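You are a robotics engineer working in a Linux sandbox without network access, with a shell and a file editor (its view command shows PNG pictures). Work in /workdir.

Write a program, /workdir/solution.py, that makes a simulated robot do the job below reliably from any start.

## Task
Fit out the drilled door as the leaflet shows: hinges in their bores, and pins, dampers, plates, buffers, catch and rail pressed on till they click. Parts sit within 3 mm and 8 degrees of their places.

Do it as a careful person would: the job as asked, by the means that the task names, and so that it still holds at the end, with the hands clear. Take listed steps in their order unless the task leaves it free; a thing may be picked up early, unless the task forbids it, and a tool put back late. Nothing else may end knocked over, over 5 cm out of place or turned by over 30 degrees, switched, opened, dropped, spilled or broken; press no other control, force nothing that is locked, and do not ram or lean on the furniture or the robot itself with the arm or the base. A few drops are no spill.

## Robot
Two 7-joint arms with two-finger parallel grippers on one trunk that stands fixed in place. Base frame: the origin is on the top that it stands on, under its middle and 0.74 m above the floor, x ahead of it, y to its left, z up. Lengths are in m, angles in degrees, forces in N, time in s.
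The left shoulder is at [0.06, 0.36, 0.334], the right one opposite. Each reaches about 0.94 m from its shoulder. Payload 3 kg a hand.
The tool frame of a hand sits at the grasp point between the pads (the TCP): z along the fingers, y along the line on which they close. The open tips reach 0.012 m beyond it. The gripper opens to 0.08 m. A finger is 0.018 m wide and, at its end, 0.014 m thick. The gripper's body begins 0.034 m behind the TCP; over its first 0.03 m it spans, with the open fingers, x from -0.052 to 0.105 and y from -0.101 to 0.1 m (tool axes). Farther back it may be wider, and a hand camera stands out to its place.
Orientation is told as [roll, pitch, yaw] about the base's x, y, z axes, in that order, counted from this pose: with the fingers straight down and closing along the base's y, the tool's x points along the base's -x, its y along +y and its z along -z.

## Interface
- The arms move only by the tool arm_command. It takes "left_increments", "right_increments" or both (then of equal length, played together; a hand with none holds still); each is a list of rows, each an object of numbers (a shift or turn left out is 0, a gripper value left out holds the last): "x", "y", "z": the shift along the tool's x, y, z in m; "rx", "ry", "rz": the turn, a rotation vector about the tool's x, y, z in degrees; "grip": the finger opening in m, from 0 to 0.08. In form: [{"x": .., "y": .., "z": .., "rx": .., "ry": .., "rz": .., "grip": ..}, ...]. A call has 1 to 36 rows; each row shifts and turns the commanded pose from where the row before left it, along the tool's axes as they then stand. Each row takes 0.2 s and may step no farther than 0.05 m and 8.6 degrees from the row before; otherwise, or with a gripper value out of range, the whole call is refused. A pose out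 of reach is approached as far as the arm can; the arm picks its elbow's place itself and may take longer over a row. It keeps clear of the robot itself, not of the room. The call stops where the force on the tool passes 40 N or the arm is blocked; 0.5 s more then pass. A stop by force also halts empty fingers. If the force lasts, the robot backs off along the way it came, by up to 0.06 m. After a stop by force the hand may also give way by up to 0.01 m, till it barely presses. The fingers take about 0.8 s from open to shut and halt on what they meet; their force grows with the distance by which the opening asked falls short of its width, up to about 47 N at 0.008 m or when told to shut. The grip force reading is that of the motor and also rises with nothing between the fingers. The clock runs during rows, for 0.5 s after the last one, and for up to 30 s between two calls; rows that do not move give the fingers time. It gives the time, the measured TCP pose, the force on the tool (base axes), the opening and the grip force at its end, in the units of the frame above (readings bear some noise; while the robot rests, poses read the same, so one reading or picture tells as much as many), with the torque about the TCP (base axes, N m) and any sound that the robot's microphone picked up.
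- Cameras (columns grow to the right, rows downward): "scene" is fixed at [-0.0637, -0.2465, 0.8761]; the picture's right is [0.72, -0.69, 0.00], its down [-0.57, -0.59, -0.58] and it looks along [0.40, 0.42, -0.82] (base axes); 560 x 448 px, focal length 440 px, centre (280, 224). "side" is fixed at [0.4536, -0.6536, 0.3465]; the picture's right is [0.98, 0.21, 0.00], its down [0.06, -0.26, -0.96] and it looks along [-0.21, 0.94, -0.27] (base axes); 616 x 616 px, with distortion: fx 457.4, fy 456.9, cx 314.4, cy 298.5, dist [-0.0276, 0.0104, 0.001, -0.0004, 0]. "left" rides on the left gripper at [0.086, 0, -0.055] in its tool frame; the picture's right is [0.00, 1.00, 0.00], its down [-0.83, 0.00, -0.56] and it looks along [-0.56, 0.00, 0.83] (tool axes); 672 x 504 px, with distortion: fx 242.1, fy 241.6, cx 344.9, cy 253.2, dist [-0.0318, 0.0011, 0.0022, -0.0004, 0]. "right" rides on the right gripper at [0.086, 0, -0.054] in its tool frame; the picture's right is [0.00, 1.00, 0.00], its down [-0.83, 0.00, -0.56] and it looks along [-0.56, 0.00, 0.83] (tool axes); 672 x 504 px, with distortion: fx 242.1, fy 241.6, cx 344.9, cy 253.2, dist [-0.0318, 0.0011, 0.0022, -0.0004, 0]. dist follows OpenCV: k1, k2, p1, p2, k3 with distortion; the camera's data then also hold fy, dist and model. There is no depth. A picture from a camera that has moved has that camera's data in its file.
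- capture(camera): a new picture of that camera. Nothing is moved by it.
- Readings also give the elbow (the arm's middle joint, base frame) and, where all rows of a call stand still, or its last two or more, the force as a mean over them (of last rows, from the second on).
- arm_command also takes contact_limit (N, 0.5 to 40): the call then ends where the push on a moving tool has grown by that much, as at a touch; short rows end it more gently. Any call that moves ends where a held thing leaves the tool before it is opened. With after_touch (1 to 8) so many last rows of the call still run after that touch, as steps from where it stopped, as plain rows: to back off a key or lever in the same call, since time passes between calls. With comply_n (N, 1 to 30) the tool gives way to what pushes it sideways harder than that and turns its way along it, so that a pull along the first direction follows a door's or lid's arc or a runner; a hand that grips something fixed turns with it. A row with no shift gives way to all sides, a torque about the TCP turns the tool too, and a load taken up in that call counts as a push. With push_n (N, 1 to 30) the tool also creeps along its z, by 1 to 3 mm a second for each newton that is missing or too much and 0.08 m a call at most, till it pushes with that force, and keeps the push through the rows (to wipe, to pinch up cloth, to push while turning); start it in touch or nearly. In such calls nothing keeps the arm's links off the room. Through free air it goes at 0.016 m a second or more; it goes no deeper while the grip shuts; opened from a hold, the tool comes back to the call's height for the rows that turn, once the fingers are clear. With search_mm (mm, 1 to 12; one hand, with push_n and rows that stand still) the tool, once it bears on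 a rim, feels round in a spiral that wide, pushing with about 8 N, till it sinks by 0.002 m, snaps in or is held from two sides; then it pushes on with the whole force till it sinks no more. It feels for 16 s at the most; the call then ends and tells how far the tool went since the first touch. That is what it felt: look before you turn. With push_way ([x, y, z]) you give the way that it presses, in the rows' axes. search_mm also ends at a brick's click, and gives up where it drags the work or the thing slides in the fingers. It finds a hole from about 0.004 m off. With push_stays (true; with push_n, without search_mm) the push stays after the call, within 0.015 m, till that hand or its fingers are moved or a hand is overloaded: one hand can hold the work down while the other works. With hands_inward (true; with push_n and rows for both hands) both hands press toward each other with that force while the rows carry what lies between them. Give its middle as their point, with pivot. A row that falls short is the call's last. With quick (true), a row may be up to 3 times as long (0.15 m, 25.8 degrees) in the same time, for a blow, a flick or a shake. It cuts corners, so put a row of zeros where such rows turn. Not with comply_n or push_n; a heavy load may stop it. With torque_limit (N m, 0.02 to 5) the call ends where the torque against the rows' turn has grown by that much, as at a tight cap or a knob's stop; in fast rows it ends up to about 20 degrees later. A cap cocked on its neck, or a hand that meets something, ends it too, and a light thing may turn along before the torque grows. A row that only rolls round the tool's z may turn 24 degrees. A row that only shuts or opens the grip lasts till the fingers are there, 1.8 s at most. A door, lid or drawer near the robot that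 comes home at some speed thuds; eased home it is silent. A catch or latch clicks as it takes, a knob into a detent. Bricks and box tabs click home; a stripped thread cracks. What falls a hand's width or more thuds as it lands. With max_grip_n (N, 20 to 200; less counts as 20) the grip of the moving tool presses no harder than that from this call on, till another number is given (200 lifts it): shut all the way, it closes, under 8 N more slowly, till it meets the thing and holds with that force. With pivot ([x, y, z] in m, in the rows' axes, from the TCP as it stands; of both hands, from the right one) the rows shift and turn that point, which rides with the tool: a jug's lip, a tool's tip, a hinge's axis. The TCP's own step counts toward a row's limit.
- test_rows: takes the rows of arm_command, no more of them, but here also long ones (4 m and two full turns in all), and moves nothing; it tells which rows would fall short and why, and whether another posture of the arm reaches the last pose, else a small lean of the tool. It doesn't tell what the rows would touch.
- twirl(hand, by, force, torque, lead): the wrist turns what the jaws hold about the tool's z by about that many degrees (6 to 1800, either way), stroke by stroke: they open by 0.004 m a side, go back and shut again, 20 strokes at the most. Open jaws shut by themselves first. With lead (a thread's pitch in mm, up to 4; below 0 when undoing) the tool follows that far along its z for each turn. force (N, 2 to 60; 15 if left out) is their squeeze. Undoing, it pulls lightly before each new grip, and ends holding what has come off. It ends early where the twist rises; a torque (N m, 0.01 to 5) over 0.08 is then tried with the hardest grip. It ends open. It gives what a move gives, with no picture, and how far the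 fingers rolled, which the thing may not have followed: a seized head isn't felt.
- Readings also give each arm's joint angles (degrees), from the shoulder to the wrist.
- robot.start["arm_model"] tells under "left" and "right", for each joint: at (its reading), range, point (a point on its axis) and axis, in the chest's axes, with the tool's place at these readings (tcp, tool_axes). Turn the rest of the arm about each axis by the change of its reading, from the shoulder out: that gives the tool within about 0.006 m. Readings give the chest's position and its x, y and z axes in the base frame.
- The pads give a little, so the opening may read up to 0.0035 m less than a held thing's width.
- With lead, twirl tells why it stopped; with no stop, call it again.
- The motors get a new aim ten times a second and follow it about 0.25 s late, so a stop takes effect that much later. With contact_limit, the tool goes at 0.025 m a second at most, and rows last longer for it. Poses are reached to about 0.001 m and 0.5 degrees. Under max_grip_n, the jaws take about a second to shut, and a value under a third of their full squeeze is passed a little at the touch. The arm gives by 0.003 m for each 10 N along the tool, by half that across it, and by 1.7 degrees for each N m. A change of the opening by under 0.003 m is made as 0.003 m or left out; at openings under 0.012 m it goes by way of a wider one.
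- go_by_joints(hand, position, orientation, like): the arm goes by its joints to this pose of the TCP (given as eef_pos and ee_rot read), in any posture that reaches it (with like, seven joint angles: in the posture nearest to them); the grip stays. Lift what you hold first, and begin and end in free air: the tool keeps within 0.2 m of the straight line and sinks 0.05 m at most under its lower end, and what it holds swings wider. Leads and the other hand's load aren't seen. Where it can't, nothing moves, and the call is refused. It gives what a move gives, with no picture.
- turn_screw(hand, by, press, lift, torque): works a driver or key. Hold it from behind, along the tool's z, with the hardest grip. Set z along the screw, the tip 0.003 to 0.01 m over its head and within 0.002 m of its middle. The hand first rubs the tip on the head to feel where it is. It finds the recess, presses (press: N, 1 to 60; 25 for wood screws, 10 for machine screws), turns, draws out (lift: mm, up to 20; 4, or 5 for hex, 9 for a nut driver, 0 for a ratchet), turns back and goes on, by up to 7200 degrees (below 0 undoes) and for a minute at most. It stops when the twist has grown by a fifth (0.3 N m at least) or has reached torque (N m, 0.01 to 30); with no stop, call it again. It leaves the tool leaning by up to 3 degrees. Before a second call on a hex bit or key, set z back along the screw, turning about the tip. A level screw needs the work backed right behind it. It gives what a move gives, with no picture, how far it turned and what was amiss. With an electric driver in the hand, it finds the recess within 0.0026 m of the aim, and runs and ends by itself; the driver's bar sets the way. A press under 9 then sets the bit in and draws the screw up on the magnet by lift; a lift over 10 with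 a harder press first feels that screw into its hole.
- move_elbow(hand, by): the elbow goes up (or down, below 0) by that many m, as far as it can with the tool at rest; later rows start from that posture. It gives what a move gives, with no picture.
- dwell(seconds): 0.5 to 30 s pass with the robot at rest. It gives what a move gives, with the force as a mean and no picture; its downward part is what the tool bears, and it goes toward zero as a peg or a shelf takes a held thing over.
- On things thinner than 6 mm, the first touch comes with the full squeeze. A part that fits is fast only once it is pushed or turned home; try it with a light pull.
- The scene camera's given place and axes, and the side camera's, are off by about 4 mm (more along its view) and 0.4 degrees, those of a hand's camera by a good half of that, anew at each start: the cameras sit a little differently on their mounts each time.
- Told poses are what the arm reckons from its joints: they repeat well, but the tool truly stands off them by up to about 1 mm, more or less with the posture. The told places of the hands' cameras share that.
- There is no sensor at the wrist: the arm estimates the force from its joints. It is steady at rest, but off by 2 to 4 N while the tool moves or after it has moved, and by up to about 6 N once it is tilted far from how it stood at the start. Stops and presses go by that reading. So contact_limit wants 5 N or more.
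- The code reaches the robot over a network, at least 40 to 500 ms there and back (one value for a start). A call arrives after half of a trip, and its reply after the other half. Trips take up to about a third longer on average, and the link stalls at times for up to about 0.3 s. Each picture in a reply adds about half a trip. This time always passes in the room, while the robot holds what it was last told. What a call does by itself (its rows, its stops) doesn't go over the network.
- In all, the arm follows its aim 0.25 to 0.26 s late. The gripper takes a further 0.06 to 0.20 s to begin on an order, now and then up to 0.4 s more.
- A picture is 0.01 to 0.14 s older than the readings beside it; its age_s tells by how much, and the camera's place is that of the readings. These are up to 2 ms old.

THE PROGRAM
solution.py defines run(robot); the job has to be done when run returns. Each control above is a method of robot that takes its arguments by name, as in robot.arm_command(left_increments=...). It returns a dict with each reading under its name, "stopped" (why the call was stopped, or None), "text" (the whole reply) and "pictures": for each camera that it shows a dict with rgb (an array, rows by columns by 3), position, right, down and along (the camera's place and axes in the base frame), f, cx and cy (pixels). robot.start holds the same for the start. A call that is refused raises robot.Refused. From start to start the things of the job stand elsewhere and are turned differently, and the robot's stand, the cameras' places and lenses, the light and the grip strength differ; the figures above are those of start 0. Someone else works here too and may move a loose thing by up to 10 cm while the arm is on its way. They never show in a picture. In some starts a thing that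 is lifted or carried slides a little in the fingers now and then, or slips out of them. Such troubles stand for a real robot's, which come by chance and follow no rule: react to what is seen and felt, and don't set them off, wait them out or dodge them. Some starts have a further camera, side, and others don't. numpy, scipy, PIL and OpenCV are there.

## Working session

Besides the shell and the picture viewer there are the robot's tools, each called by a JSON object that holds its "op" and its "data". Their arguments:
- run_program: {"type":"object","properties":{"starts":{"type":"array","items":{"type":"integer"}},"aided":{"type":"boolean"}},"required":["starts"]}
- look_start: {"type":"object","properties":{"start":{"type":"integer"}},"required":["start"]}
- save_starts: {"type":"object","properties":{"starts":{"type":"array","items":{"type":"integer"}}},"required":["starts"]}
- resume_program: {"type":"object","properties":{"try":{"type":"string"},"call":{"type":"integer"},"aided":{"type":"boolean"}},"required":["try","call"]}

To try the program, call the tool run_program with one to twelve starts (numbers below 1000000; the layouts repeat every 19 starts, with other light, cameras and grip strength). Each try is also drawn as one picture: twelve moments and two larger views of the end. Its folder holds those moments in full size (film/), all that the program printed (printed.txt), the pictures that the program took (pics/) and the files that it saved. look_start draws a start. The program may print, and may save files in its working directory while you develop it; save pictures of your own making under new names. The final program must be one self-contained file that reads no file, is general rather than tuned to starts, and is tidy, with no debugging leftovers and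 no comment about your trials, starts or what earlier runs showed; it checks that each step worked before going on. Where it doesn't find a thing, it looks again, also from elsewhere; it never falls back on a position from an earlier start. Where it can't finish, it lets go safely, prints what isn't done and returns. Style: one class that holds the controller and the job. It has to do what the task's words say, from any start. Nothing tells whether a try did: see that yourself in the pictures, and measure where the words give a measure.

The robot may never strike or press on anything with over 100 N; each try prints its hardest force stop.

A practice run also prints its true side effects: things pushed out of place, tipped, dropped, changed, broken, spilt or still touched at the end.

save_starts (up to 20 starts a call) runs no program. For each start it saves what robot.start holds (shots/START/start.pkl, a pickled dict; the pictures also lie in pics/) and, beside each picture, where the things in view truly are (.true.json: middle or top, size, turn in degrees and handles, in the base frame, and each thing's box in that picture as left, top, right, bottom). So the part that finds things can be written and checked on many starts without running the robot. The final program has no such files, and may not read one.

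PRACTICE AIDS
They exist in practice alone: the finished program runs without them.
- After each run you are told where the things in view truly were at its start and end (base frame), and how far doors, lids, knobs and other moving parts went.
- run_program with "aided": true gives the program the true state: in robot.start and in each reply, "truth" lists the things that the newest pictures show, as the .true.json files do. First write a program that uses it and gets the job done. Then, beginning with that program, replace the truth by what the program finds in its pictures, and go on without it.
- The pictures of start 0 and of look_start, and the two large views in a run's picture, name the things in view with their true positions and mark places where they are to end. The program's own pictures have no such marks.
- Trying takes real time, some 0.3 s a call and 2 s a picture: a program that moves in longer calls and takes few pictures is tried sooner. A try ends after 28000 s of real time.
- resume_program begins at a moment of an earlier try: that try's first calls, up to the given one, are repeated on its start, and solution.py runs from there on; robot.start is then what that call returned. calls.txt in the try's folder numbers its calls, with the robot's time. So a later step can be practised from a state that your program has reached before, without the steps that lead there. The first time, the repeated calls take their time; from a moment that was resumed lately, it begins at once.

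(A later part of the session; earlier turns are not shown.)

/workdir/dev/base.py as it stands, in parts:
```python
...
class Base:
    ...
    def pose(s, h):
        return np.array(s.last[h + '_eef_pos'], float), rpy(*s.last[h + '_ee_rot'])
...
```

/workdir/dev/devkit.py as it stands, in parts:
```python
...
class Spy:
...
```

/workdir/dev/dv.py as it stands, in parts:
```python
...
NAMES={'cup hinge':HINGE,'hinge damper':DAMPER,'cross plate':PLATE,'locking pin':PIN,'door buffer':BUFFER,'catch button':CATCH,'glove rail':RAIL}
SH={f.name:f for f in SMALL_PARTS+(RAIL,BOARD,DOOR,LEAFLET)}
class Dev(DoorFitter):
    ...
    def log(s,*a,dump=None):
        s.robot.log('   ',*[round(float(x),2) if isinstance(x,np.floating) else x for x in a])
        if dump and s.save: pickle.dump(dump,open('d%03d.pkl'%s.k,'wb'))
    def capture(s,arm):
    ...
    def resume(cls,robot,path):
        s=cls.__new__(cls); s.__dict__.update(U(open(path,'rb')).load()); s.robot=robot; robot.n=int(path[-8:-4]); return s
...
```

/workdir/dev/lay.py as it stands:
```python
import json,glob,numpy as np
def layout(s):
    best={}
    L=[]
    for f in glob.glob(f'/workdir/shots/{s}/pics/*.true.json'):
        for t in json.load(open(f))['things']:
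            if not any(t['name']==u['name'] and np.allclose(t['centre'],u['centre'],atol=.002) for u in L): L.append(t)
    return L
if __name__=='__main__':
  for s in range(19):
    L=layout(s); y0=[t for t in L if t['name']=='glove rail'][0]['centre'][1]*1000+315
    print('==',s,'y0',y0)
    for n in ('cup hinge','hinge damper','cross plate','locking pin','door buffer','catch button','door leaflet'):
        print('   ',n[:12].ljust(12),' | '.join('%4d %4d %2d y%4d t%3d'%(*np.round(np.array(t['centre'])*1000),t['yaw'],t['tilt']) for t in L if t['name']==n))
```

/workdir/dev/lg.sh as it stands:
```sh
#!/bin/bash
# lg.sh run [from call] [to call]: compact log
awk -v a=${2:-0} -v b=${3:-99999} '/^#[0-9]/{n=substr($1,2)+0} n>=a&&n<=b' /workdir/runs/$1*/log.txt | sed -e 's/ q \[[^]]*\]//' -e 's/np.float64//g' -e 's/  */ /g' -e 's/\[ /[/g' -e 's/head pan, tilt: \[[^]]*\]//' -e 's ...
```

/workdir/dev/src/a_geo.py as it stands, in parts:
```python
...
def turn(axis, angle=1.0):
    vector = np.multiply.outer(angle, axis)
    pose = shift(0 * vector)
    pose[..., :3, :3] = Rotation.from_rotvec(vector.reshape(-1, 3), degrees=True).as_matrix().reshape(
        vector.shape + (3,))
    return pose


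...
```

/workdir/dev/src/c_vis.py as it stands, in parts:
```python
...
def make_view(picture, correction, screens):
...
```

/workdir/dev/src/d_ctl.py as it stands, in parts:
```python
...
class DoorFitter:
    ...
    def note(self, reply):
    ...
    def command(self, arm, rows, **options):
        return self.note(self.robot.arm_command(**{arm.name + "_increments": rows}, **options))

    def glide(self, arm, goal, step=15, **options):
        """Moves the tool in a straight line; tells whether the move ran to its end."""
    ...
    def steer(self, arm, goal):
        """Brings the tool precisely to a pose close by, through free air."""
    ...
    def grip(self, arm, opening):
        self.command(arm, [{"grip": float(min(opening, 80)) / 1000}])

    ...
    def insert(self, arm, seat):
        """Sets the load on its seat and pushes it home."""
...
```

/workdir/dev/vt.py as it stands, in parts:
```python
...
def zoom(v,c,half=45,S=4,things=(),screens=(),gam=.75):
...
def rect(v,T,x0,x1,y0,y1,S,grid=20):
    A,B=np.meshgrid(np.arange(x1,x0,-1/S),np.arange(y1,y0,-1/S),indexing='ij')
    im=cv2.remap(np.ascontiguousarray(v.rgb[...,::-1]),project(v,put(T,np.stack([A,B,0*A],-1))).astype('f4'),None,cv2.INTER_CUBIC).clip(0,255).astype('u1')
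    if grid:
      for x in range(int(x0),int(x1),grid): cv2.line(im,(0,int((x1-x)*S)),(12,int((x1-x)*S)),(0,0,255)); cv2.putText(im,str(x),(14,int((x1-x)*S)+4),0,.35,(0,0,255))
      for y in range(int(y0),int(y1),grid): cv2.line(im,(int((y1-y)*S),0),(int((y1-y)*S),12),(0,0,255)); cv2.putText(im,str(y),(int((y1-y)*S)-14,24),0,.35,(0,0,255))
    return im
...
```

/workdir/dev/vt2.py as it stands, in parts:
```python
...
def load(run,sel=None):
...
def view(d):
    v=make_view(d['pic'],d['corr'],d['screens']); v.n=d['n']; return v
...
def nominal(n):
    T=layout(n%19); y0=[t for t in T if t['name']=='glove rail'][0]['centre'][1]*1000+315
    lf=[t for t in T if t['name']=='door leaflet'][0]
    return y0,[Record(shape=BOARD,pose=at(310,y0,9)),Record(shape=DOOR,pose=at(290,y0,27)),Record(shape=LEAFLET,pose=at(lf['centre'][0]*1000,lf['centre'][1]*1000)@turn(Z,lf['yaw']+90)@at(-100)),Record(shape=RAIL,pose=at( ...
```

```bash
cd /workdir; W=230 dev/lg.sh 012_start11 186 200 | sed 's/stops so far.*//' | head -50; echo; grep -n "" runs/006_start4/printed.txt | grep -B12 -A4 heard | cut -c1-260
```

```text
#186 t373 L J err [0.1 0.5 0. ] dq 0 -> [373.2 231.4 128.5] [28. 38. 105.9] F [-0.9 1.7 -1.3] gap 11.2 
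#187 t374 L J err [-0.5 0.4 0.4] dq 1 -> [377. 402.6 168.3] [10.8 17. 89.8] F [0.8 -0.1 -0.9] gap 11.2 
#188 t376 L J err [-0.5 -0.1 -0.3] dq 1 -> [354.6 521.3 232.2] [-0.2 0. 81.5] F [0.5 -0.5 -0.5] gap 11.2 
#189 t377 L J err [-0.4 -0.1 -0.1] dq 2 -> [402.2 389.4 152.1] [-4.6 16.7 81.7] F [1.5 2.3 0.8] gap 11.2 
#190 t379 L J err [0. 0.2 0.2] dq 2 -> [371.7 326.4 68.8] [0. 14.7 90.2] F [2.1 0.9 1.3] gap 11.2 
 view 44 main/insert
 refit pin [0.5 2. 0.4] [4.8 0.3 -0. ] 22.29 60.98
 refit door [0.5 -0.9 -0.2] [-0. -0. -0.1] 296.96 338.83
 TRUTH pin [372. 326. 55.] yaw -126.0 tilt 7 mine-true [0.2 -0.8 0.6] my tilt 5 yaw -30
#192 t380 L [-2. -0. 11.8] x1 -> [372.4 325.5 57.1] [-0.3 19.9 90. ] F [0.5 0.5 0.6] gap 11.2 
#193 t381 L [0.1 0.7 0.3] x1 -> [370.8 324.7 56.6] [-0.2 19.8 90. ] F [1.8 1.4 0.1] gap 11.2 
#194 t381 L [-0.5 -0.9 -0.5] x1 -> [371.9 325.9 56.6] [0. 19.4 90.1] F [1.3 0.5 -0.4] gap 11.2 
#195 t383 L [-5. 0.2 15.9] x9 {cl: 8} -> [371.3 325.3 52.2] [0.1 19.5 90.1] F [-1. -0.7 0.3] gap 11.1  | row 4 (left hand): TOUCH
 height 10.3 of 12
#196 t387 L [-8.1 -0. 22.9] x25 {cl: 30} -> [371.4 325.6 44. ] [-0.3 19.2 90. ] F [-1.1 2.1 2.5] gap 11.1  | row 17 (left hand): TOUCH
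 pressed 2.1 [-0.3 0.5] 0
#197 t389 L [7.9 -0.1 -22.6] x8 -> [371.3 324.2 65.8] [-0.2 19.3 90. ] F [-1.8 -2. -8.7] gap 11.1 
 SETBACK the pin does not go in
 CHECKPOINT 197

12:grip l [383.9 152.9  74.9] [0.0, -1.0, -1.4] F [1.6, -1.1, -0.9] gap 40.0 0.1 q [ 18   8  12 159 -10  13  39] t 39.6 []
13:   TRUTH h3 [([0.375, 0.153, 0.05], -91.0, 3)]
14:go [441.7 410.3  28. ] l [441.7 410.5  27.8] [-0.2, 0.0, 74.9] F [-1.9, -0.6, -0.3] gap 40.0 0.1 q [ -8  18   0 156   0   5  67] t 45.6 []
15:grip l [441.4 410.5  27.9] [-0.2, 0.0, 74.9] F [-1.9, -0.5, -0.3] gap 21.8 42.1 q [ -8  18   0 156   0   5  67] t 47.1 []
16:go [386.5 150.  108. ] l [385.7 150.4 108.6] [0.0, 0.1, 0.0] F [-0.8, 0.1, 1.1] gap 21.8 42.6 q [ 17   2  16 158  -1  20  34] t 52.5 []
17:   TRUTH d0 [([0.379, 0.15, 0.1], -90.0, 0)]
18:go [386.5 150.   55. ] l [386.5 150.4 102.5] [0.1, 0.1, 0.1] F [-0.9, -1.0, 0.5] gap 21.8 42.1 q [ 17   3  15 158  -2  19  34] t 54.5 ["stopped in row 1 (left hand): the force on the tool changed by as much as was asked; the commanded pose now lies on the r
19:   TRUTH d1 [([0.38, 0.15, 0.095], -90.0, 0)]
20:search l [385.7 153.   56.3] [0.8, 3.0, -0.3] F [-0.3, -1.1, 4.6] gap 21.8 42.4 q [ 16  13  14 156  -8  15  37] t 61.8 ['the left tool went since the first touch: [-0.0018, 0.0026, -0.0459]', 'stopped in row 5 (left hand): it sank and bears again, or is hel
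21:   TRUTH d2 [([0.379, 0.153, 0.049], -90.0, 4)]
22:push l [387.1 152.7  55.6] [0.7, 3.2, -0.3] F [-4.3, 2.1, 29.5] gap 21.8 41.5 q [ 16  13  14 155  -8  15  37] t 65.2 []
23:   TRUTH d3 [([0.38, 0.152, 0.049], -90.0, 5)]
24:grip l [386.2 152.7  54.7] [0.4, 3.3, -0.3] F [-1.8, -0.6, 0.3] gap 39.6 0.1 q [ 16  13  14 155  -7  15  36] t 67.7 ['heard: snap']
25:   TRUTH d4 [([0.379, 0.152, 0.048], -90.0, 6)]
```

```bash
cd /workdir; grep -n "SEATED\|pressed\|SETBACK\|CHECKP" runs/012_start16/log.txt | cut -c1-100; 
```

```text
103:    CHECKPOINT 78
126:    CHECKPOINT 94
139:    pressed 0.59 [0.6 0. ] 0
146:    SEATED hinge 0
147:    CHECKPOINT 105
174:    CHECKPOINT 125
201:    CHECKPOINT 148
213:    pressed -0.25 [-0.3  0.1] 0
220:    SEATED hinge 0
221:    CHECKPOINT 158
250:    CHECKPOINT 180
259:    CHECKPOINT 188
304:    CHECKPOINT 223
331:    CHECKPOINT 246
344:    pressed 0.99 [-0.  1.] 0
351:    SEATED pin 0
352:    CHECKPOINT 257
382:    CHECKPOINT 280
389:    CHECKPOINT 286
439:    CHECKPOINT 326
468:    CHECKPOINT 351
483:    pressed 1.42 [0.4 0.4] 0
490:    SEATED pin 0
491:    CHECKPOINT 364
533:    CHECKPOINT 396
540:    CHECKPOINT 402
569:    CHECKPOINT 424
580:    pressed 1.29 [-0.2  0.7] 0
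587:    SEATED pin 0
588:    CHECKPOINT 433
```

```bash
cd /workdir; W=200 dev/lg.sh 012_start16 246 258 | sed 's/stops so far.*//' ; W=200 dev/lg.sh 012_start16 355 364 | sed 's/stops so far.*//'; W=200 dev/lg.sh 012_start16 428 434 | sed 's/stops so far.*//'; ls runs/012_start16/film | head -30
```

```text
#246 t520 L J err [-0.3 -0.1 0.3] dq 0 -> [335. 635. 381.7] [0. -0.1 44.8] F [-0.3 -0.1 -0.7] gap 14.0 
 CHECKPOINT 246
#247 t522 R J err [-0.3 0.6 -0.4] dq 1 -> [394.8 -2.6 206.3] [13.4 43.6 18.6] F [-0.2 -1.1 1.1] gap 11.2 
#248 t524 R J err [-0.1 0.7 0. ] dq 1 -> [371.5 227.7 269.2] [0.1 15.2 89.8] F [0.1 -0.4 0.5] gap 11.2 
#249 t526 R J err [0.1 0.4 0.7] dq 2 -> [371.7 227.4 69.9] [0. 15.1 89.8] F [-0.9 1.2 0.9] gap 11.2 
 view 54 main/insert
 refit pin [-0.6 1.2 0.3] [0.3 0.1 -0. ] 32.77 63.51
 refit door [-0.7 -0.2 -0.2] [-0. -0. -0.1] 322.59 356.28
 TRUTH pin [371. 225. 56.] yaw -59.0 tilt 1 mine-true [0.1 1. -0.1] my tilt 0 yaw 15
#251 t528 R [-1.5 0.1 12.3] x1 -> [371.6 225.2 57.4] [0.1 15.2 89.8] F [-0.7 0.9 1.8] gap 11.2 
#252 t529 R [-0.4 -0. -0.3] x1 -> [371.4 225.9 57.3] [-0.5 15.2 89.6] F [0.3 0.8 1.3] gap 11.2 
#253 t531 R [-4.1 -0.2 16.2] x9 {cl: 8} -> [371.9 226.4 48.5] [0. 15.1 90.3] F [0.2 1.4 -2.8] gap 11.2 row 8 (right hand): TOUCH
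 height 5.89 of 12
#254 t536 R [-5.2 -0. 19.2] x20 {cl: 30} -> [371.7 226.5 43.6] [0.1 15. 90.3] F [0.4 -0.3 1.4] gap 11.2 row 19 (right hand): TOUCH
 pressed 0.99 [-0. 1.] 0
#255 t537 R [0 0 0] x1 [19.0] -> [371.7 225.6 43.4] [0.1 15. 90.3] F [1.2 0.5 0.3] gap 19.3 
#256 t539 R [0. -0. -35.] x5 -> [371.7 235.2 77.6] [0.1 15. 90.3] F [1.5 1. -0.2] gap 19.3 
 view 55 main/insert
 refit door [-0.2 -0.8 -0.2] [-0. -0. -0.] 355.93 393.4
 refit pin [-0. 0.3 3.2] [-0.4 0.6 0. ] 40.79 63.42
 TRUTH pin [371. 224. 30.] yaw -59.0 tilt 4 mine-true [0. -0.3 1.7] my tilt 1 yaw -90
 SEATED pin 0
 CHECKPOINT 257
 plans pin [('l', 'F', inf), ('l', 'M', inf), ('r', 'F', inf), ('r', 'M', inf), ('l', 'M', 21.2), ('r', 'M', 22.0)]
#258 t542 R J err [-0.1 0.3 -0. ] dq 1 -> [371.2 235.5 277.9] [0. 14.9 90.3] F [1.4 1.4 0.5] gap 19.3 
#355 t734 R J err [-0.2 -0.3 -0.1] dq 1 -> [363.9 171.2 67.4] [0. 15. -150.3] F [-1.3 1.7 1.6] gap 11.2 
 view 70 main/insert
 refit pin [-1.5 -0.2 0.7] [-0.8 1.9 -0. ] 27.59 64.37
 refit door [0.1 -0. 0.6] [-0. 0. 0.] 677.83 789.58
 TRUTH pin [370. 175. 55.] yaw 42.0 tilt 1 mine-true [-0.6 -0. -0. ] my tilt 2 yaw -240
#357 t736 R [-2. 0.3 11.1] x1 -> [365.4 172. 56.6] [0.2 17. -149.7] F [0.8 0.4 1.6] gap 11.2 
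#358 t737 R [-0.8 0.3 0.2] x1 -> [364.6 170.8 55.5] [0.2 17. -150.3] F [1.5 0.9 1.2] gap 11.2 
#359 t738 R [0.7 -0.4 -0.5] x1 -> [364.6 171.9 56.2] [0.2 17. -150.3] F [1.5 0.8 0.9] gap 11.2 
#360 t740 R [-5. 0.5 16.3] x9 {cl: 8} -> [364.9 171.4 46.9] [0.3 17.2 -150. ] F [0.2 3.1 2. ] gap 11.2 row 8 (right hand): TOUCH
 height 5.77 of 12
#361 t744 R [-5.8 -0.1 18.9] x20 {cl: 30} -> [365.1 171.7 42.5] [0.2 17.6 -150.1] F [0.5 2.3 1.3] gap 11.2 
 pressed 1.42 [0.4 0.4] 0
#362 t745 R [0 0 0] x1 [19.0] -> [365.1 171.8 42.5] [0.1 17.6 -150.1] F [0.8 2.7 1.6] gap 19.3 
#363 t747 R [-0. -0. -35.] x5 -> [355.9 166.6 75.5] [0.2 17.6 -150.1] F [1.4 1.8 1.3] gap 19.3 
 view 71 main/insert
 refit door [0.3 0.2 0. ] [-0. 0. 0.] 707.16 860.12
 refit pin [-0.3 0.3 1.7] [0.2 0.4 0. ] 30.1 62.01
 TRUTH pin [371. 175. 30.] yaw 42.0 tilt 0 mine-true [-0.1 0.9 0.7] my tilt 0 yaw -90
 SEATED pin 0
 CHECKPOINT 364
 plans pin [('l', 'F', 4.5), ('l', 'M', 19.0), ('r', 'F', 4.4), ('r', 'M', 19.4)]
#428 t875 R [-2.7 -0.1 10.2] x1 -> [369.8 15.8 59.6] [0.3 15.2 119.9] F [0.9 0.2 0.6] gap 10.9 
#429 t878 R [-4.3 -0.3 16.6] x9 {cl: 8} -> [369.9 15.8 52.3] [0.3 15.2 119.9] F [0.3 0.7 0.5] gap 10.9 
 height 7.9 of 12
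#430 t882 R [-5.7 -0.1 21.1] x22 {cl: 30} -> [370. 16.5 45.7] [0.2 15. 119.9] F [-0.8 3.4 -2.5] gap 11.2 
 pressed 1.29 [-0.2 0.7] 0
#431 t883 R [0 0 0] x1 [19.0] -> [369.9 15.6 47.6] [0.2 15. 119.9] F [1.2 1. -0.1] gap 19.0 
#432 t885 R [0. 0. -35.] x5 -> [365. 23.6 80.9] [0.2 15. 119.9] F [1.1 1.8 -0.7] gap 19.0 
 view 84 main/insert
 refit door [-0.3 -0.4 -0.2] [0. -0. -0.1] 543.07 581.41
 refit pin [0. 0. 0.] [-0. -0. -0.] 0 0
 TRUTH pin [371. 13. 30.] yaw -73.0 tilt 4 mine-true [-0.3 0.1 -1.4] my tilt 0 yaw -90
 SEATED pin 0
 CHECKPOINT 433
00_0s.png
01_30s.png
02_68s.png
03_95s.png
04_139s.png
05_204s.png
06_290s.png
07_363s.png
08_450s.png
09_556s.png
10_772s.png
11_885s.png
```

```bash
cd /workdir; cat > dev/x1.py <<'EOF'
from dv import *
def main(robot):
    c=Dev.resume(Spy(robot),'/workdir/runs/012_start11/ck0185.pkl'); c.robot.n=195; c.note(robot.start)
    a=c.arms[0] if c.arms[0].name=='left' else c.arms[1]
    part=a.load
    def T():
        c.capture(a)
        for t in c.robot.truth:
            if t['name'] in('locking pin','cup hinge') and abs(t['centre'][0]-.372)<.03 and abs(t['centre'][1]-.32)<.04: c.log('  T',t['name'],np.array(t['centre'])*1000,t['yaw'],t['tilt'],{k:v for k,v in t.items() if k not in('name','centre','yaw','tilt','box','size')})
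    T()
    down=(-a.pose[2,:3]).tolist()
    for n in 8,14,20,25,30,30:
        r=c.command(a,[{}]*8,push_n=n,push_way=down); T()
    c.note(c.robot.dwell(seconds=1)); T()
    c.grip(a,19); T()
    c.glide(a,at(z=25)@a.pose,step=5); T()
    c.grip(a,0)
    goal=at(371.5,325,0)@turn(Z,90)@DOWN
    c.steer(a,at(z=58)@goal); T()
    c.glide(a,at(z=40)@goal,step=1,contact_limit=6); T()
    for n in 15,22,30,30:
        r=c.command(a,[{}]*8,push_n=n); T()
    c.note(c.robot.dwell(seconds=1))
    c.glide(a,at(z=10)@a.pose,step=5); T()
    c.glide(a,at(z=-30)@a.pose,step=1,contact_limit=39); T()
    c.glide(a,at(z=30)@a.pose,step=5); T()
EOF
cat > solution.py <<'EOF'
import sys; sys.path.insert(0,'/workdir/dev')
from x1 import main
def run(robot): main(robot)
EOF
sed -i 's/| sed -e/| sed -e "s,stops so far[^|]*,," -e/' dev/lg.sh
```

```text
(no output)
```

{"op": "resume_program", "data": {"try": "012_start11", "call": 195, "aided": true}}

```text
start 11: the program ran to its end; ended at 423 s after 39 calls; force stops 0; side effects: none; picture: runs/013_start11/film.png
truly, at the start (base frame, m): cup hinge middle [0.39, 0.564, 0.044], turned -12.0 degrees; cup hinge middle [0.325, 0.445, 0.044], turned -90.0 degrees; hinge damper middle [0.325, 0.598, 0.011], turned 173.0 degrees; cross plate middle [0.222, 0.482, 0.021], turned 107.0 degrees; hinge damper middle [0.127, 0.534, 0.011], turned -100.0 degrees; cross plate middle [0.229, 0.573, 0.021], turned 50.0 degrees; locking pin middle [0.195, -0.045, 0.024], turned -90.0 degrees; locking pin middle [0.164, -0.088, 0.015], turned 64.0 degrees; locking pin middle [0.287, -0.045, 0.024], turned -90.0 degrees; locking pin middle [0.271, -0.088, 0.015], turned 65.0 degrees; door buffer middle [0.271,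 -0.165, 0.016], turned 172.0 degrees; door buffer middle [0.449, -0.075, 0.016], turned 85.0 degrees; catch button middle [0.156, -0.178, 0.02], turned -30.0 degrees; glove rail middle [0.31, -0.12, 0.04], turned 0.0 degrees; door leaflet middle [0.565, 0.195, 0.133], turned -90.0 degrees; green kit board middle [0.31, 0.195, 0.013], turned -90.0 degrees
truly, at the end (base frame, m): cup hinge middle [0.378, 0.3, 0.05], turned -89.0 degrees; cup hinge middle [0.381, 0.09, 0.05], turned -90.0 degrees; hinge damper middle [0.325, 0.598, 0.011], turned 173.0 degrees; cross plate middle [0.222, 0.482, 0.021], turned 107.0 degrees; hinge damper middle [0.127, 0.534, 0.011], turned -100.0 degrees; cross plate middle [0.229, 0.573, 0.021], turned 50.0 degrees; locking pin middle [0.195, -0.045, 0.024], turned -90.0 degrees; locking pin middle [0.372, 0.324, 0.028], turned -125.0 degrees; locking pin middle [0.287, -0.045, 0.024], turned -90.0 degrees; locking pin middle [0.272, -0.088, 0.015], turned 24.0 degrees; door buffer middle [0.269, -0.167, 0.016], turned -140.0 degrees; door buffer middle [0.449, -0.072, 0.016], turned 92.0 degrees; catch button middle [0.156, -0.178, 0.02], turned -30.0 degrees; glove rail middle [0.31, -0.12, 0.04], turned 0.0 degrees; drilled door middle [0.29, 0.195, 0.018], turned -90.0 degrees; green kit board middle [0.31, 0.195, 0.013], turned -90.0 degrees
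```

```bash
cd /workdir; W=220 dev/lg.sh 013_start11 | grep -v "view\|cup hinge"
```

```text
 T locking pin [371. 324. 38.] -126.0 3 {'foot_top_z': [0.027, 0.05]}
#197 t384 L [0 0 0] x8 {'push_n': 8, 'push_way': [-0.33, -0.0, 0.94]} -> [371.3 325.1 50.2] [-0.2 19.4 90.3] F [-3.2 -1.1 7.2] gap 11.1 
 T locking pin [371. 324. 37.] -126.0 3 {'foot_top_z': [0.025, 0.048]}
#199 t386 L [0 0 0] x8 {'push_n': 14, 'push_way': [-0.33, -0.0, 0.94]} -> [371.5 325.2 46.8] [-0.2 19.5 90.3] F [-4.1 -0.9 13.2] gap 11.1 
 T locking pin [372. 324. 33.] -126.0 2 {'foot_top_z': [0.022, 0.045]}
#201 t388 L [0 0 0] x8 {'push_n': 20, 'push_way': [-0.33, -0.0, 0.94]} -> [371.6 325.3 45.9] [-0.4 19.5 90.3] F [-3.3 -0.3 19.6] gap 11.1 
 T locking pin [372. 324. 32.] -125.0 2 {'foot_top_z': [0.021, 0.044]}
#203 t390 L [0 0 0] x8 {'push_n': 25, 'push_way': [-0.33, -0.0, 0.94]} -> [372. 325.2 43.8] [-0.4 19.4 90.3] F [-4.8 -0.2 23.5] gap 11.1 
 T locking pin [372. 324. 31.] -125.0 2 {'foot_top_z': [0.019, 0.042]}
#205 t393 L [0 0 0] x8 {'push_n': 30, 'push_way': [-0.33, -0.0, 0.94]} -> [372.2 325.2 43.7] [-0.4 19.4 90.3] F [-5.4 -0.4 26.9] gap 11.1 
 T locking pin [372. 324. 30.] -125.0 2 {'foot_top_z': [0.019, 0.042]}
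#207 t395 L [0 0 0] x8 {'push_n': 30, 'push_way': [-0.33, -0.0, 0.94]} -> [372.3 325.2 43.7] [-0.4 19.4 90.3] F [-5.5 -0.2 27.3] gap 11.1 
 T locking pin [372. 324. 30.] -125.0 2 {'foot_top_z': [0.019, 0.042]}
#209 t397 L [0 0 0] x0 {'seconds': 1} -> [372.4 325.3 43.7] [-0.4 19.4 90.3] F [-5.3 -0.3 27.1] gap 11.1 
 T locking pin [372. 324. 30.] -125.0 2 {'foot_top_z': [0.019, 0.042]}
#211 t399 L [0 0 0] x1 [19.0] -> [372. 325.5 43.7] [-0.3 19.2 90.3] F [0.2 1.1 0.5] gap 19.0 
 T locking pin [372. 324. 31.] -125.0 2 {'foot_top_z': [0.019, 0.042]}
#213 t401 L [8.2 -0.1 -23.6] x6 -> [371.7 325. 61.1] [-0.3 19.2 90.3] F [-0.1 0.6 -2. ] gap 19.0 
 T locking pin [372. 324. 31.] -125.0 2 {'foot_top_z': [0.019, 0.042]}
#215 t402 L [0 0 0] x1 [0.0] -> [371.8 325. 61.1] [-0.3 19.2 90.3] F [-0.2 0.6 -2. ] gap 0.0 
#216 t403 L [-0.6 0.3 3. ] x4 -> [371.4 325.1 58. ] [-0.1 0.1 89.7] F [0.3 1.2 0.9] gap 0.0 
 T locking pin [372. 324. 31.] -125.0 2 {'foot_top_z': [0.019, 0.042]}
#218 t405 L [0.1 -0.1 18. ] x19 {cl: 6} -> [371.9 326.1 54.2] [-0.2 0.2 90.1] F [0.2 0.1 1.6] gap 0.0  | row 7 (left hand): TOUCH
 T locking pin [372. 324. 30.] -125.0 2 {'foot_top_z': [0.019, 0.042]}
#220 t408 L [0 0 0] x8 {'push_n': 15} -> [371.6 326.4 51.8] [-0.4 0.1 90.1] F [-0.1 3.7 12.5] gap 0.0  | heard: snap
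 T locking pin [372. 324. 28.] -125.0 2 {'foot_top_z': [0.017, 0.04]}
#222 t410 L [0 0 0] x8 {'push_n': 22} -> [371.4 326.5 51.2] [-0.5 0.2 90.1] F [-1.4 4.1 23.7] gap 0.0 
 T locking pin [372. 324. 28.] -125.0 1 {'foot_top_z': [0.017, 0.039]}
#224 t412 L [0 0 0] x8 {'push_n': 30} -> [371.4 326.5 51.1] [-0.6 0.3 90.2] F [-1.8 4.9 28.6] gap 0.0 
 T locking pin [372. 324. 28.] -125.0 0 {'foot_top_z': [0.017, 0.039]}
#226 t415 L [0 0 0] x8 {'push_n': 30} -> [371.4 326.5 51.1] [-0.6 0.3 90.2] F [-2. 4.6 28.7] gap 0.0 
 T locking pin [372. 324. 28.] -125.0 0 {'foot_top_z': [0.017, 0.039]}
#228 t416 L [0 0 0] x0 {'seconds': 1} -> [371.4 326.4 51.1] [-0.6 0.3 90.2] F [-1.8 4.5 28.3] gap 0.0 
#229 t418 L [0.1 -0.1 -10. ] x3 -> [370.8 324.9 55.6] [-0.2 0.2 90. ] F [0. 0. -0.9] gap 0.0 
 T locking pin [372. 324. 28.] -125.0 0 {'foot_top_z': [0.017, 0.039]}
#231 t421 L [-0.1 0.1 30. ] x30 {cl: 39} -> [371.4 325.8 51.4] [-0.5 0.4 90.1] F [1.2 0.4 4.2] gap 0.0  | row 13 (left hand): TOUCH
 T locking pin [372. 324. 28.] -125.0 0 {'foot_top_z': [0.017, 0.039]}
#233 t423 L [0.2 -0.3 -30. ] x7 -> [371.5 325.2 80.5] [0.1 0.1 90.1] F [0. 1. -2.4] gap 0.0 
 T locking pin [372. 324. 28.] -125.0 0 {'foot_top_z': [0.017, 0.039]}
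```

```bash
cd /workdir; cat dev/vt2.py dev/fake.py | cut -c1-220; sed -n 1,40p dev/vt.py | cut -c1-200
```

```text
from dv import *
from vt import overlay,zoom,rect,grid as mont,desc,solids_of
from lay import layout
import glob
def load(run,sel=None):
    R=glob.glob(f'/workdir/runs/{run}*')[0]; D=[]
    for f in sorted(glob.glob(R+'/v*.pkl')):
        n=int(f.split('/v')[-1][:-4])
        if isinstance(sel,(list,range,tuple)) and n not in sel: continue
        d=pickle.load(open(f,'rb')); d['n']=n
        if callable(sel) and not sel(d): continue
        D.append(d)
    return D
def view(d):
    v=make_view(d['pic'],d['corr'],d['screens']); v.n=d['n']; return v
def things(d): return [Record(shape=SH[n],pose=p) for n,p in d['things']]
def nominal(n):
    T=layout(n%19); y0=[t for t in T if t['name']=='glove rail'][0]['centre'][1]*1000+315
    lf=[t for t in T if t['name']=='door leaflet'][0]
    return y0,[Record(shape=BOARD,pose=at(310,y0,9)),Record(shape=DOOR,pose=at(290,y0,27)),Record(shape=LEAFLET,pose=at(lf['centre'][0]*1000,lf['centre'][1]*1000)@turn(Z,lf['yaw']+90)@at(-100)),Record(shape=RAIL,pose=at(
"""kinematic stand-in for dry runs"""
from devkit import *
from d_ctl import *
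class Fake:
    class Refused(Exception): pass
    def __init__(s,n):
        s.start=pickle.load(open(f'/workdir/shots/{n}/start.pkl','rb')); s.start['truth']=json.load(open(f'/workdir/shots/{n}/pics/000_scene.true.json'))['things']
        s.r=dict(s.start); s.r['text']=''; s.c=DoorFitter(s); s.arm={a.name:a for a in s.c.arms}
    def set(s,h,q):
        T=arm_frames(s.arm[h],q)[-1]; s.r[h+'_joint angles']=list(q); s.r[h+'_eef_pos']=list(T[:3,3]/1000); s.r[h+'_ee_rot']=list(Rotation.from_matrix((T@DOWN)[:3,:3]).as_euler('xyz',degrees=True)); s.c.note(s.r); return
    def go_by_joints(s,hand,position,orientation,like): return s.set(hand,np.array(like))
    def arm_command(s,**kw):
        h='left' if 'left_increments' in kw else 'right'; a=s.arm[h]; T=a.pose
        for w in kw[h+'_increments']:
            T=T@shift([w.get(k,0)*1000 for k in 'xyz'])@turn([w.get('r'+k,0) for k in 'xyz'])
            if 'grip' in w: s.r[h+'_finger_gap']=w['grip']
        return s.set(h,best_postures(a,T[None],a.joints,.1)[0][0])
    def capture(s,camera):
        p=dict(s.start['pictures'][camera]); C=s.arm[camera].pose@CAMERA; p.update(position=C[:3,3]/1000,right=C[:3,0],down=C[:3,1],along=C[:3,2]); return dict(pictures={camera:p})
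from devkit import *
from d_ctl import *
import glob
def load(run):
    D=[pickle.load(open(f,'rb')) for f in sorted(glob.glob(glob.glob(f'/workdir/runs/{run}*')[0]+'/v*.pkl'))]
    for d in D: d['v']=make_view(d['pic'],np.eye(4),d['screens']); d['v'].arm=d['arm']
    return D
def overlay(v,things,screens=(),S=1):
    im=cv2.resize(v.rgb[...,::-1].astype('u1'),None,fx=S,fy=S,interpolation=cv2.INTER_CUBIC)
    for f,p in things:
        _,px,_,L=outline(f,p[None],v,screens)
        for u in (px[L>0]+.5)*S-.5: cv2.circle(im,(int(u[0]*8),int(u[1]*8)),6,(0,0,255),-1,cv2.LINE_AA,3)
    return im
def zoom(v,c,half=45,S=4,things=(),screens=(),gam=.75):
    o=v.pose[:3,3]; a=c-o; dist=norm(a); a=a/dist
    r=unit(np.cross(a,Z)); d=np.cross(a,r)
    g=np.arange(-half,half,1/S); A,B=np.meshgrid(g,g)
    im=cv2.remap(np.ascontiguousarray(v.rgb[...,::-1]),project(v,c+A[...,None]*r+B[...,None]*d).astype('f4'),None,cv2.INTER_CUBIC)
    im=np.clip(255*(np.maximum(im,0)/255.)**gam,0,255).astype('u1')
    for f,p in things:
        P,_,_,L=outline(f,p[None],v,screens); P=P[L>0]-o; P=P*dist/(P@a)[:,None]
        for x,y in zip((P@r+half)*S,(P@d+half)*S): cv2.circle(im,(int(x*8),int(y*8)),7,(0,0,255),-1,cv2.LINE_AA,3)
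    return im
def rect(v,T,x0,x1,y0,y1,S,grid=20):
    A,B=np.meshgrid(np.arange(x1,x0,-1/S),np.arange(y1,y0,-1/S),indexing='ij')
    im=cv2.remap(np.ascontiguousarray(v.rgb[...,::-1]),project(v,put(T,np.stack([A,B,0*A],-1))).astype('f4'),None,cv2.INTER_CUBIC).clip(0,255).astype('u1')
    if grid:
      for x in range(int(x0),int(x1),grid): cv2.line(im,(0,int((x1-x)*S)),(12,int((x1-x)*S)),(0,0,255)); cv2.putText(im,str(x),(14,int((x1-x)*S)+4),0,.35,(0,0,255))
      for y in range(int(y0),int(y1),grid): cv2.line(im,(int((y1-y)*S),0),(int((y1-y)*S),12),(0,0,255)); cv2.putText(im,str(y),(int((y1-y)*S)-14,24),0,.35,(0,0,255))
    return im
def grid(ims,n,name='a'):
    h=max(i.shape[0] for i in ims); w=max(i.shape[1] for i in ims)
    ims=[np.pad(i,((0,h-i.shape[0]),(0,w-i.shape[1]),(0,0))) for i in ims]
    while len(ims)%n: ims.append(ims[0]*0)
    cv2.imwrite(f'/workdir/pics/{name}.png',np.vstack([np.hstack(ims[i:i+n]) for i in range(0,len(ims),n)]))
def show(T): return np.r_[T[:3,3],turn_vector(T)].round(2).tolist()
def calib(D,y0,tags=('first','cal'),verbose=False):
    for h in ('left','right'):
        V=[d['v'] for d in D if d['arm']==h and d['tag'] in tags]
        T,m,vis=fit(DOOR,at(290,y0,27),V,(),(20,20,1,.2,.2,5),(6,5,4,3,2,1.5,1,1,.8,.8),calibrate=True)
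```

```bash
cd /workdir/dev; cat > ih.py <<'EOF'
from vt2 import *
ims=[]
for run in sys.argv[1:]:
  for d in load(run,lambda d:d['load'] and 'insert' in d['tag']):
    v=view(d); f=SH[d['load'][0]]; T=d['load'][1]
    im=zoom(v,put(T,f.middle),40,4,[(f,T)]); 
    cv2.putText(im,'%s %d'%(run[:3],d['n']),(3,14),0,.5,(0,255,255)); ims.append(im)
mont(ims,4)
EOF
python3 ih.py 012_start11 012_start16
```

```text
(no output)
```

View /workdir/pics/a.png

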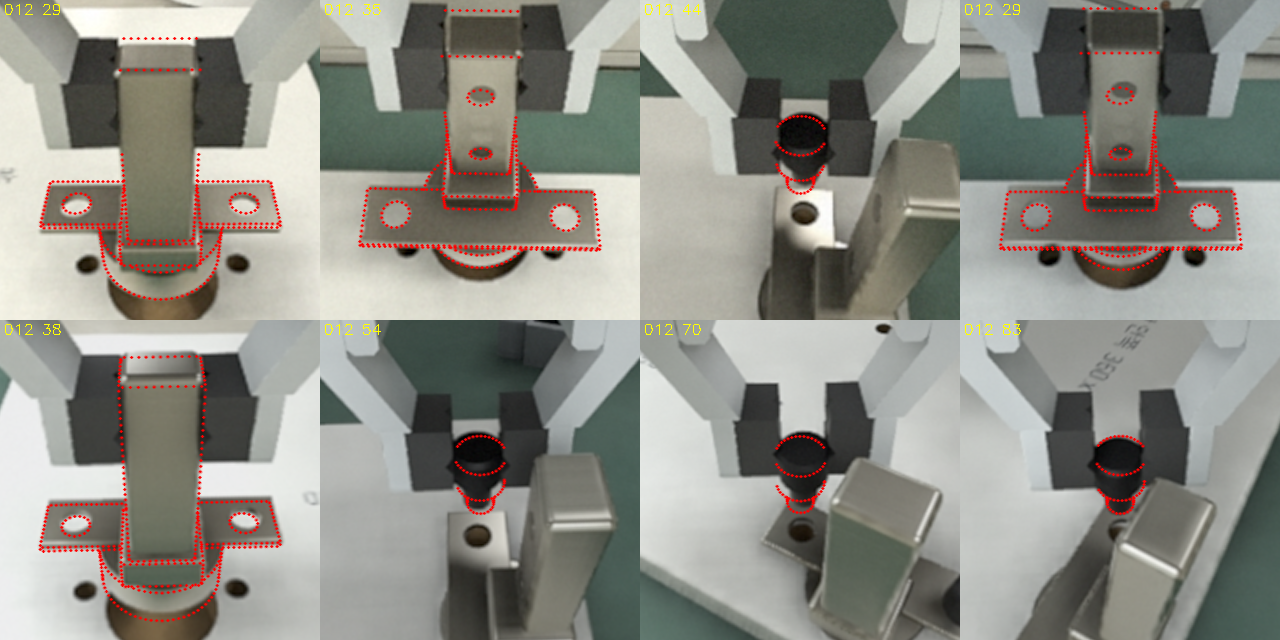

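```bash
cd /workdir/dev; python3 - <<'EOF'
from vt2 import *
ims=[]
for n in (0,2,3,11,16,7):
    for c in ('right',):
        im=cv2.imread(f'/workdir/shots/{n}/pics/000_{c}.png'); im=cv2.resize(im,None,fx=.64,fy=.64); cv2.putText(im,str(n),(3,20),0,.7,(0,0,255),2); ims.append(im)
for n in (0,11,3):
    im=cv2.imread(f'/workdir/shots/{n}/pics/000_scene.png'); im=cv2.resize(im,None,fx=.76,fy=.76); cv2.putText(im,str(n),(3,20),0,.7,(0,0,255),2); ims.append(im)
mont(ims,3)
names={}
for n in range(19):
    L=layout(n); y0=nominal(n)[0]
    for t in L:
        if t['name'] not in NAMES and t['name'] not in('door leaflet','green kit board','drilled door'): print(n,y0,t['name'],t['centre'],t.get('foot_top_z'))
    P=np.array([t['centre'] for t in L if t['name'] in NAMES])*1000
    print(n,'y0',y0,'x',P[:,0].min(),P[:,0].max(),'y-y0',P[:,1].min()-y0,P[:,1].max()-y0)
print([t for t in layout(11) if t['name']=='locking pin'])
EOF
```

```text
0 y0 195.0 x 130.0 492.0 y-y0 -366.0 440.0
1 y0 195.0 x 101.0 438.0 y-y0 -374.0 448.0
2 y0 -5.0 x 206.0 484.0 y-y0 -392.0 454.0
3 y0 -105.0 x 207.0 503.0 y-y0 -413.0 469.0
4 y0 45.0 x 136.0 440.0 y-y0 -364.0 435.0
5 y0 195.0 x 141.0 574.0 y-y0 -395.0 446.0
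6 y0 95.0 x 176.0 525.0 y-y0 -348.0 443.0
7 y0 45.0 x 195.0 487.0 y-y0 -358.0 453.0
8 y0 95.0 x 164.0 434.0 y-y0 -402.0 439.0
9 y0 195.0 x 142.0 454.0 y-y0 -429.0 474.0
10 y0 95.0 x 101.0 504.0 y-y0 -315.0 419.0
11 y0 195.0 x 127.0 449.0 y-y0 -373.0 403.0
12 y0 95.0 x 158.0 495.0 y-y0 -364.0 418.0
13 y0 195.0 x 63.0 485.0 y-y0 -338.0 423.0
14 y0 95.0 x 200.0 461.0 y-y0 -376.0 417.0
15 y0 95.0 x 149.0 508.0 y-y0 -373.0 440.0
16 y0 95.0 x 127.0 528.0 y-y0 -406.0 390.0
17 y0 95.0 x 131.0 520.0 y-y0 -413.0 424.0
18 y0 95.0 x 187.0 511.0 y-y0 -391.0 442.0
[{'name': 'locking pin', 'centre': [0.195, -0.045, 0.024], 'size': [0.012, 0.012, 0.022], 'yaw': -90.0, 'tilt': 0, 'foot_top_z': [0.013, 0.035], 'box': [238, 406, 249, 418]}, {'name': 'locking pin', 'centre': [0.164, -0.088, 0.015], 'size': [0.012, 0.012, 0.022], 'yaw': 64.0, 'tilt': 90, 'foot_top_z': [0.009, 0.021], 'box': [193, 427, 206, 437]}, {'name': 'locking pin', 'centre': [0.287, -0.045, 0.024], 'size': [0.012, 0.012, 0.022], 'yaw': -90.0, 'tilt': 0, 'foot_top_z': [0.013, 0.035], 'box': [306, 425, 317, 438]}, {'name': 'locking pin', 'centre': [0.271, -0.088, 0.015], 'size': [0.012, 0.012, 0.022], 'yaw': 65.0, 'tilt': 90, 'foot_top_z': [0.009, 0.021], 'box': [272, 450, 284, 463]}]
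```

View /workdir/pics/a.png

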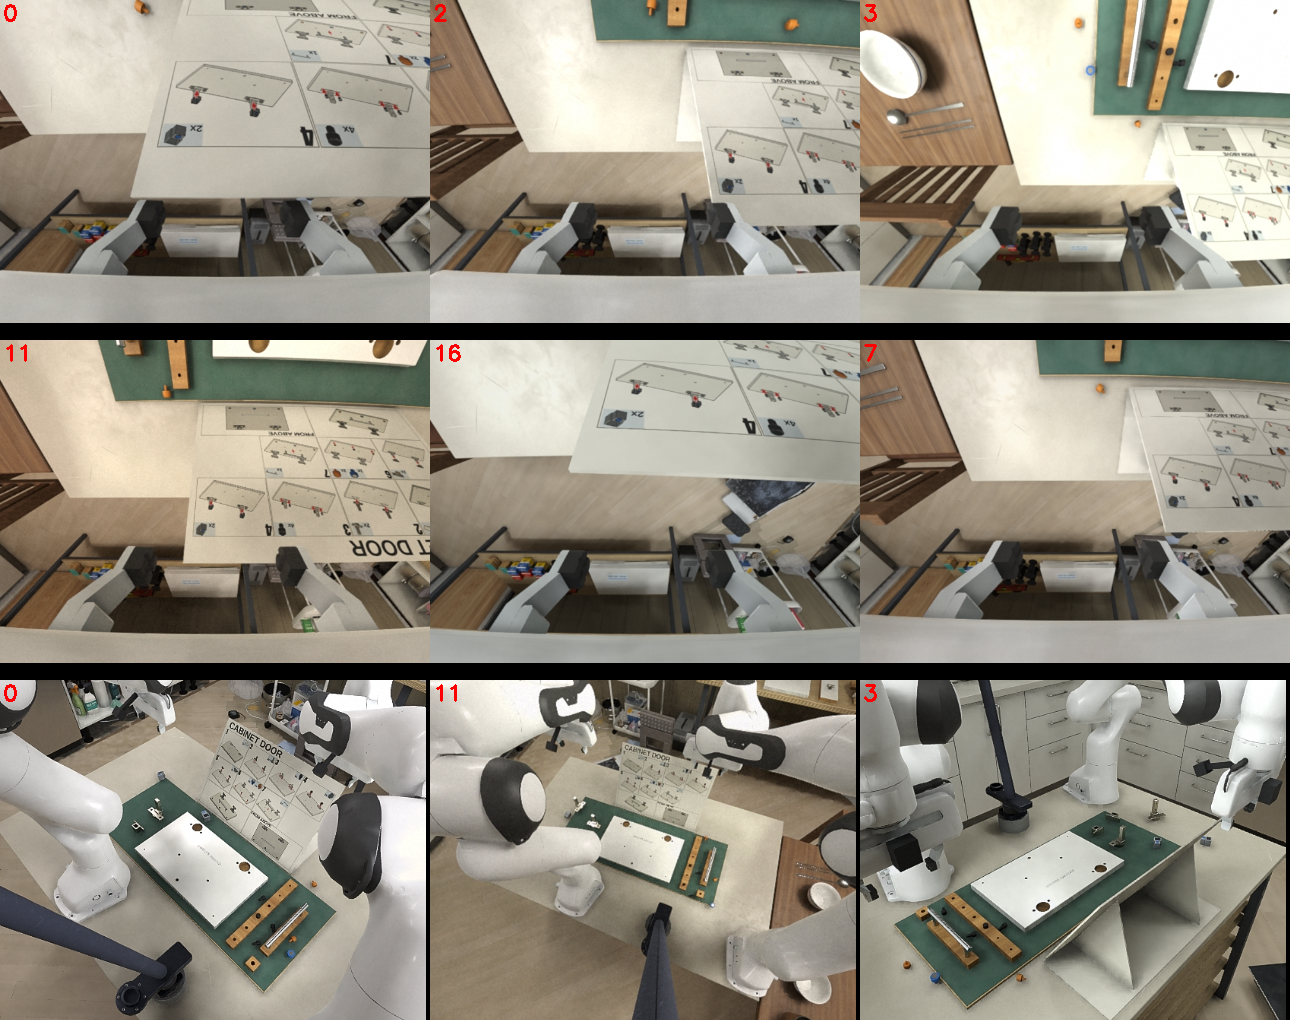

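```bash
cd /workdir/dev
python3 - <<'EOF'
from vt2 import *
ims=[]
for n,(x,y) in [(2,(205,-287)),(3,(206,-381)),(4,(136,-247)),(10,(178,-173)),(14,(285,-174)),(17,(207,-177)),(18,(186,-175)),(16,(127,-249)),(15,(149,449))]:
    st=pickle.load(open(f'/workdir/shots/{n}/start.pkl','rb'))
    v=make_view(st['pictures']['scene'],np.eye(4),np.zeros((0,4,4)))
    im=rect(v,at(x,y,15),-70,70,-70,70,2.8,0); cv2.putText(im,str(n),(3,20),0,.7,(0,0,255),2); ims.append(im)
    L=layout(n); y0=nominal(n)[0]
    print(n,y0,[(round(t['centre'][0]*1000),round(t['centre'][1]*1000-y0),round(t['centre'][2]*1000),t['yaw'],t['tilt']) for t in L if t['name']=='locking pin'])
mont(ims,3)
EOF
```

```text
2 -5.0 [(315, -275, 15, -91.0, 90), (331, -210, 15, -92.0, 90), (206, -282, 15, 167.0, 90), (275, -287, 15, -118.0, 90)]
3 -105.0 [(352, -208, 15, -83.0, 90), (321, -273, 15, -115.0, 90), (207, -276, 15, 157.0, 90), (333, -240, 24, -90.0, 0)]
4 45.0 [(136, -293, 6, 93.0, 90), (241, -240, 24, -90.0, 0), (258, -274, 15, -118.0, 90), (320, -287, 15, 14.0, 90)]
10 95.0 [(177, -268, 15, -9.0, 90), (351, -213, 15, -67.0, 90), (208, -269, 15, -51.0, 90), (324, -263, 15, -9.0, 90)]
14 95.0 [(273, -269, 15, -9.0, 90), (302, -269, 15, 150.0, 90), (240, -279, 15, 126.0, 90), (330, -265, 15, 93.0, 90)]
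17 95.0 [(345, -204, 15, 117.0, 90), (206, -273, 15, 38.0, 90), (242, -275, 15, 105.0, 90), (131, -284, 6, 32.0, 90)]
18 95.0 [(187, -270, 15, -164.0, 90), (226, -277, 15, 164.0, 90), (259, -286, 15, -140.0, 90), (336, -265, 15, 118.0, 90)]
16 95.0 [(195, -240, 24, -90.0, 0), (332, -213, 15, 6.0, 90), (287, -240, 24, -90.0, 0), (196, -279, 15, 36.0, 90)]
15 95.0 [(224, -267, 15, 127.0, 90), (292, -269, 15, 170.0, 90), (287, -240, 24, -90.0, 0), (343, -285, 15, 101.0, 90)]
```

View /workdir/pics/a.png

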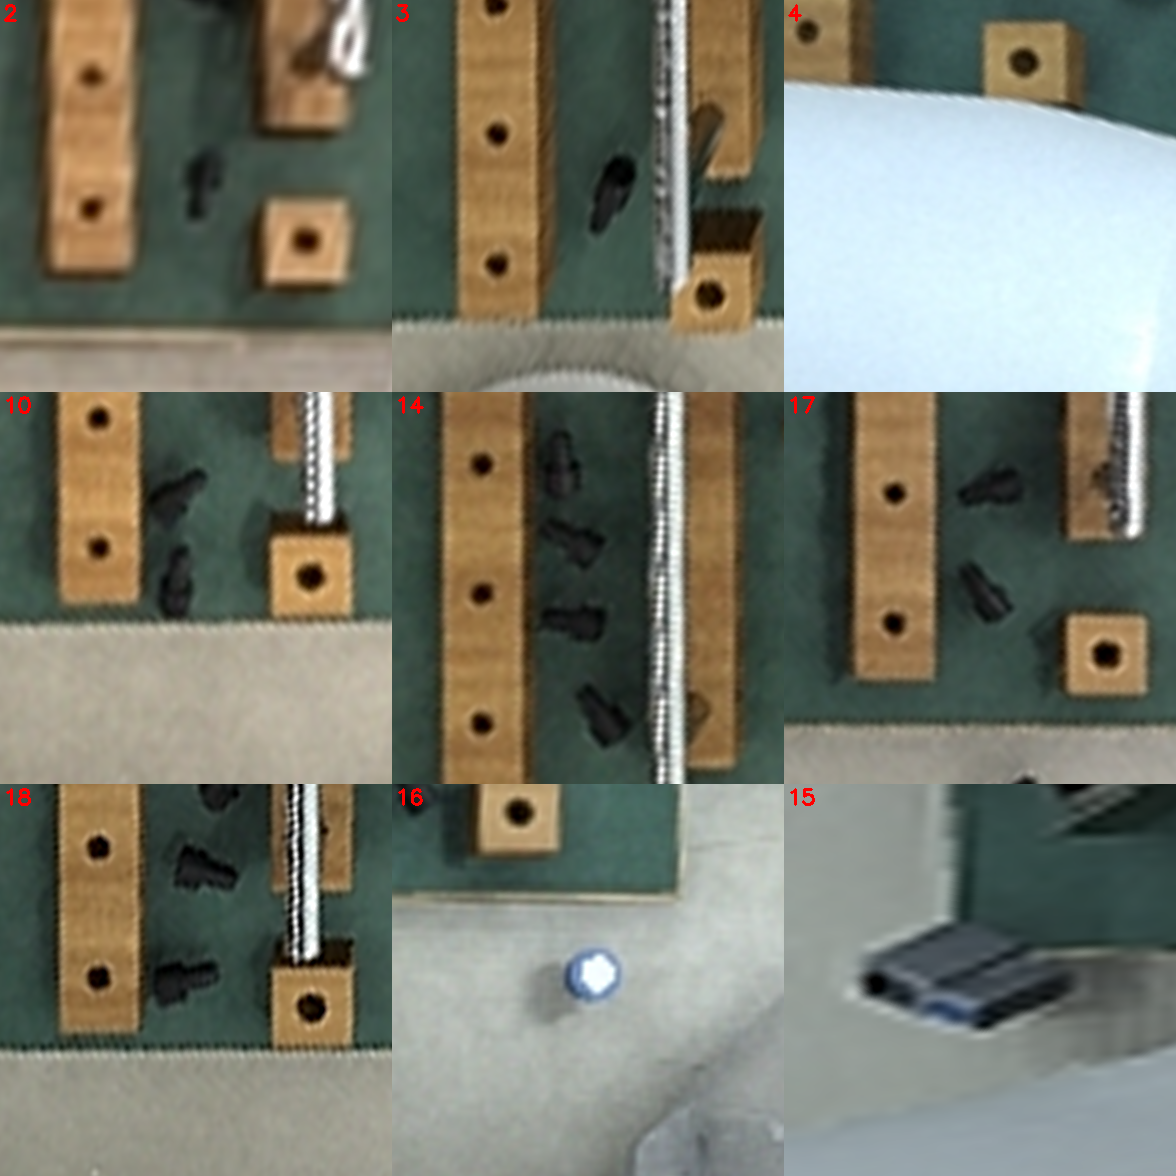

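```bash
cd /workdir; ls runs | tail -3; cat solution.py
```

```text
012_start11
012_start16
013_start11
import sys; sys.path.insert(0,'/workdir/dev')
from x1 import main
def run(robot): main(robot)
```

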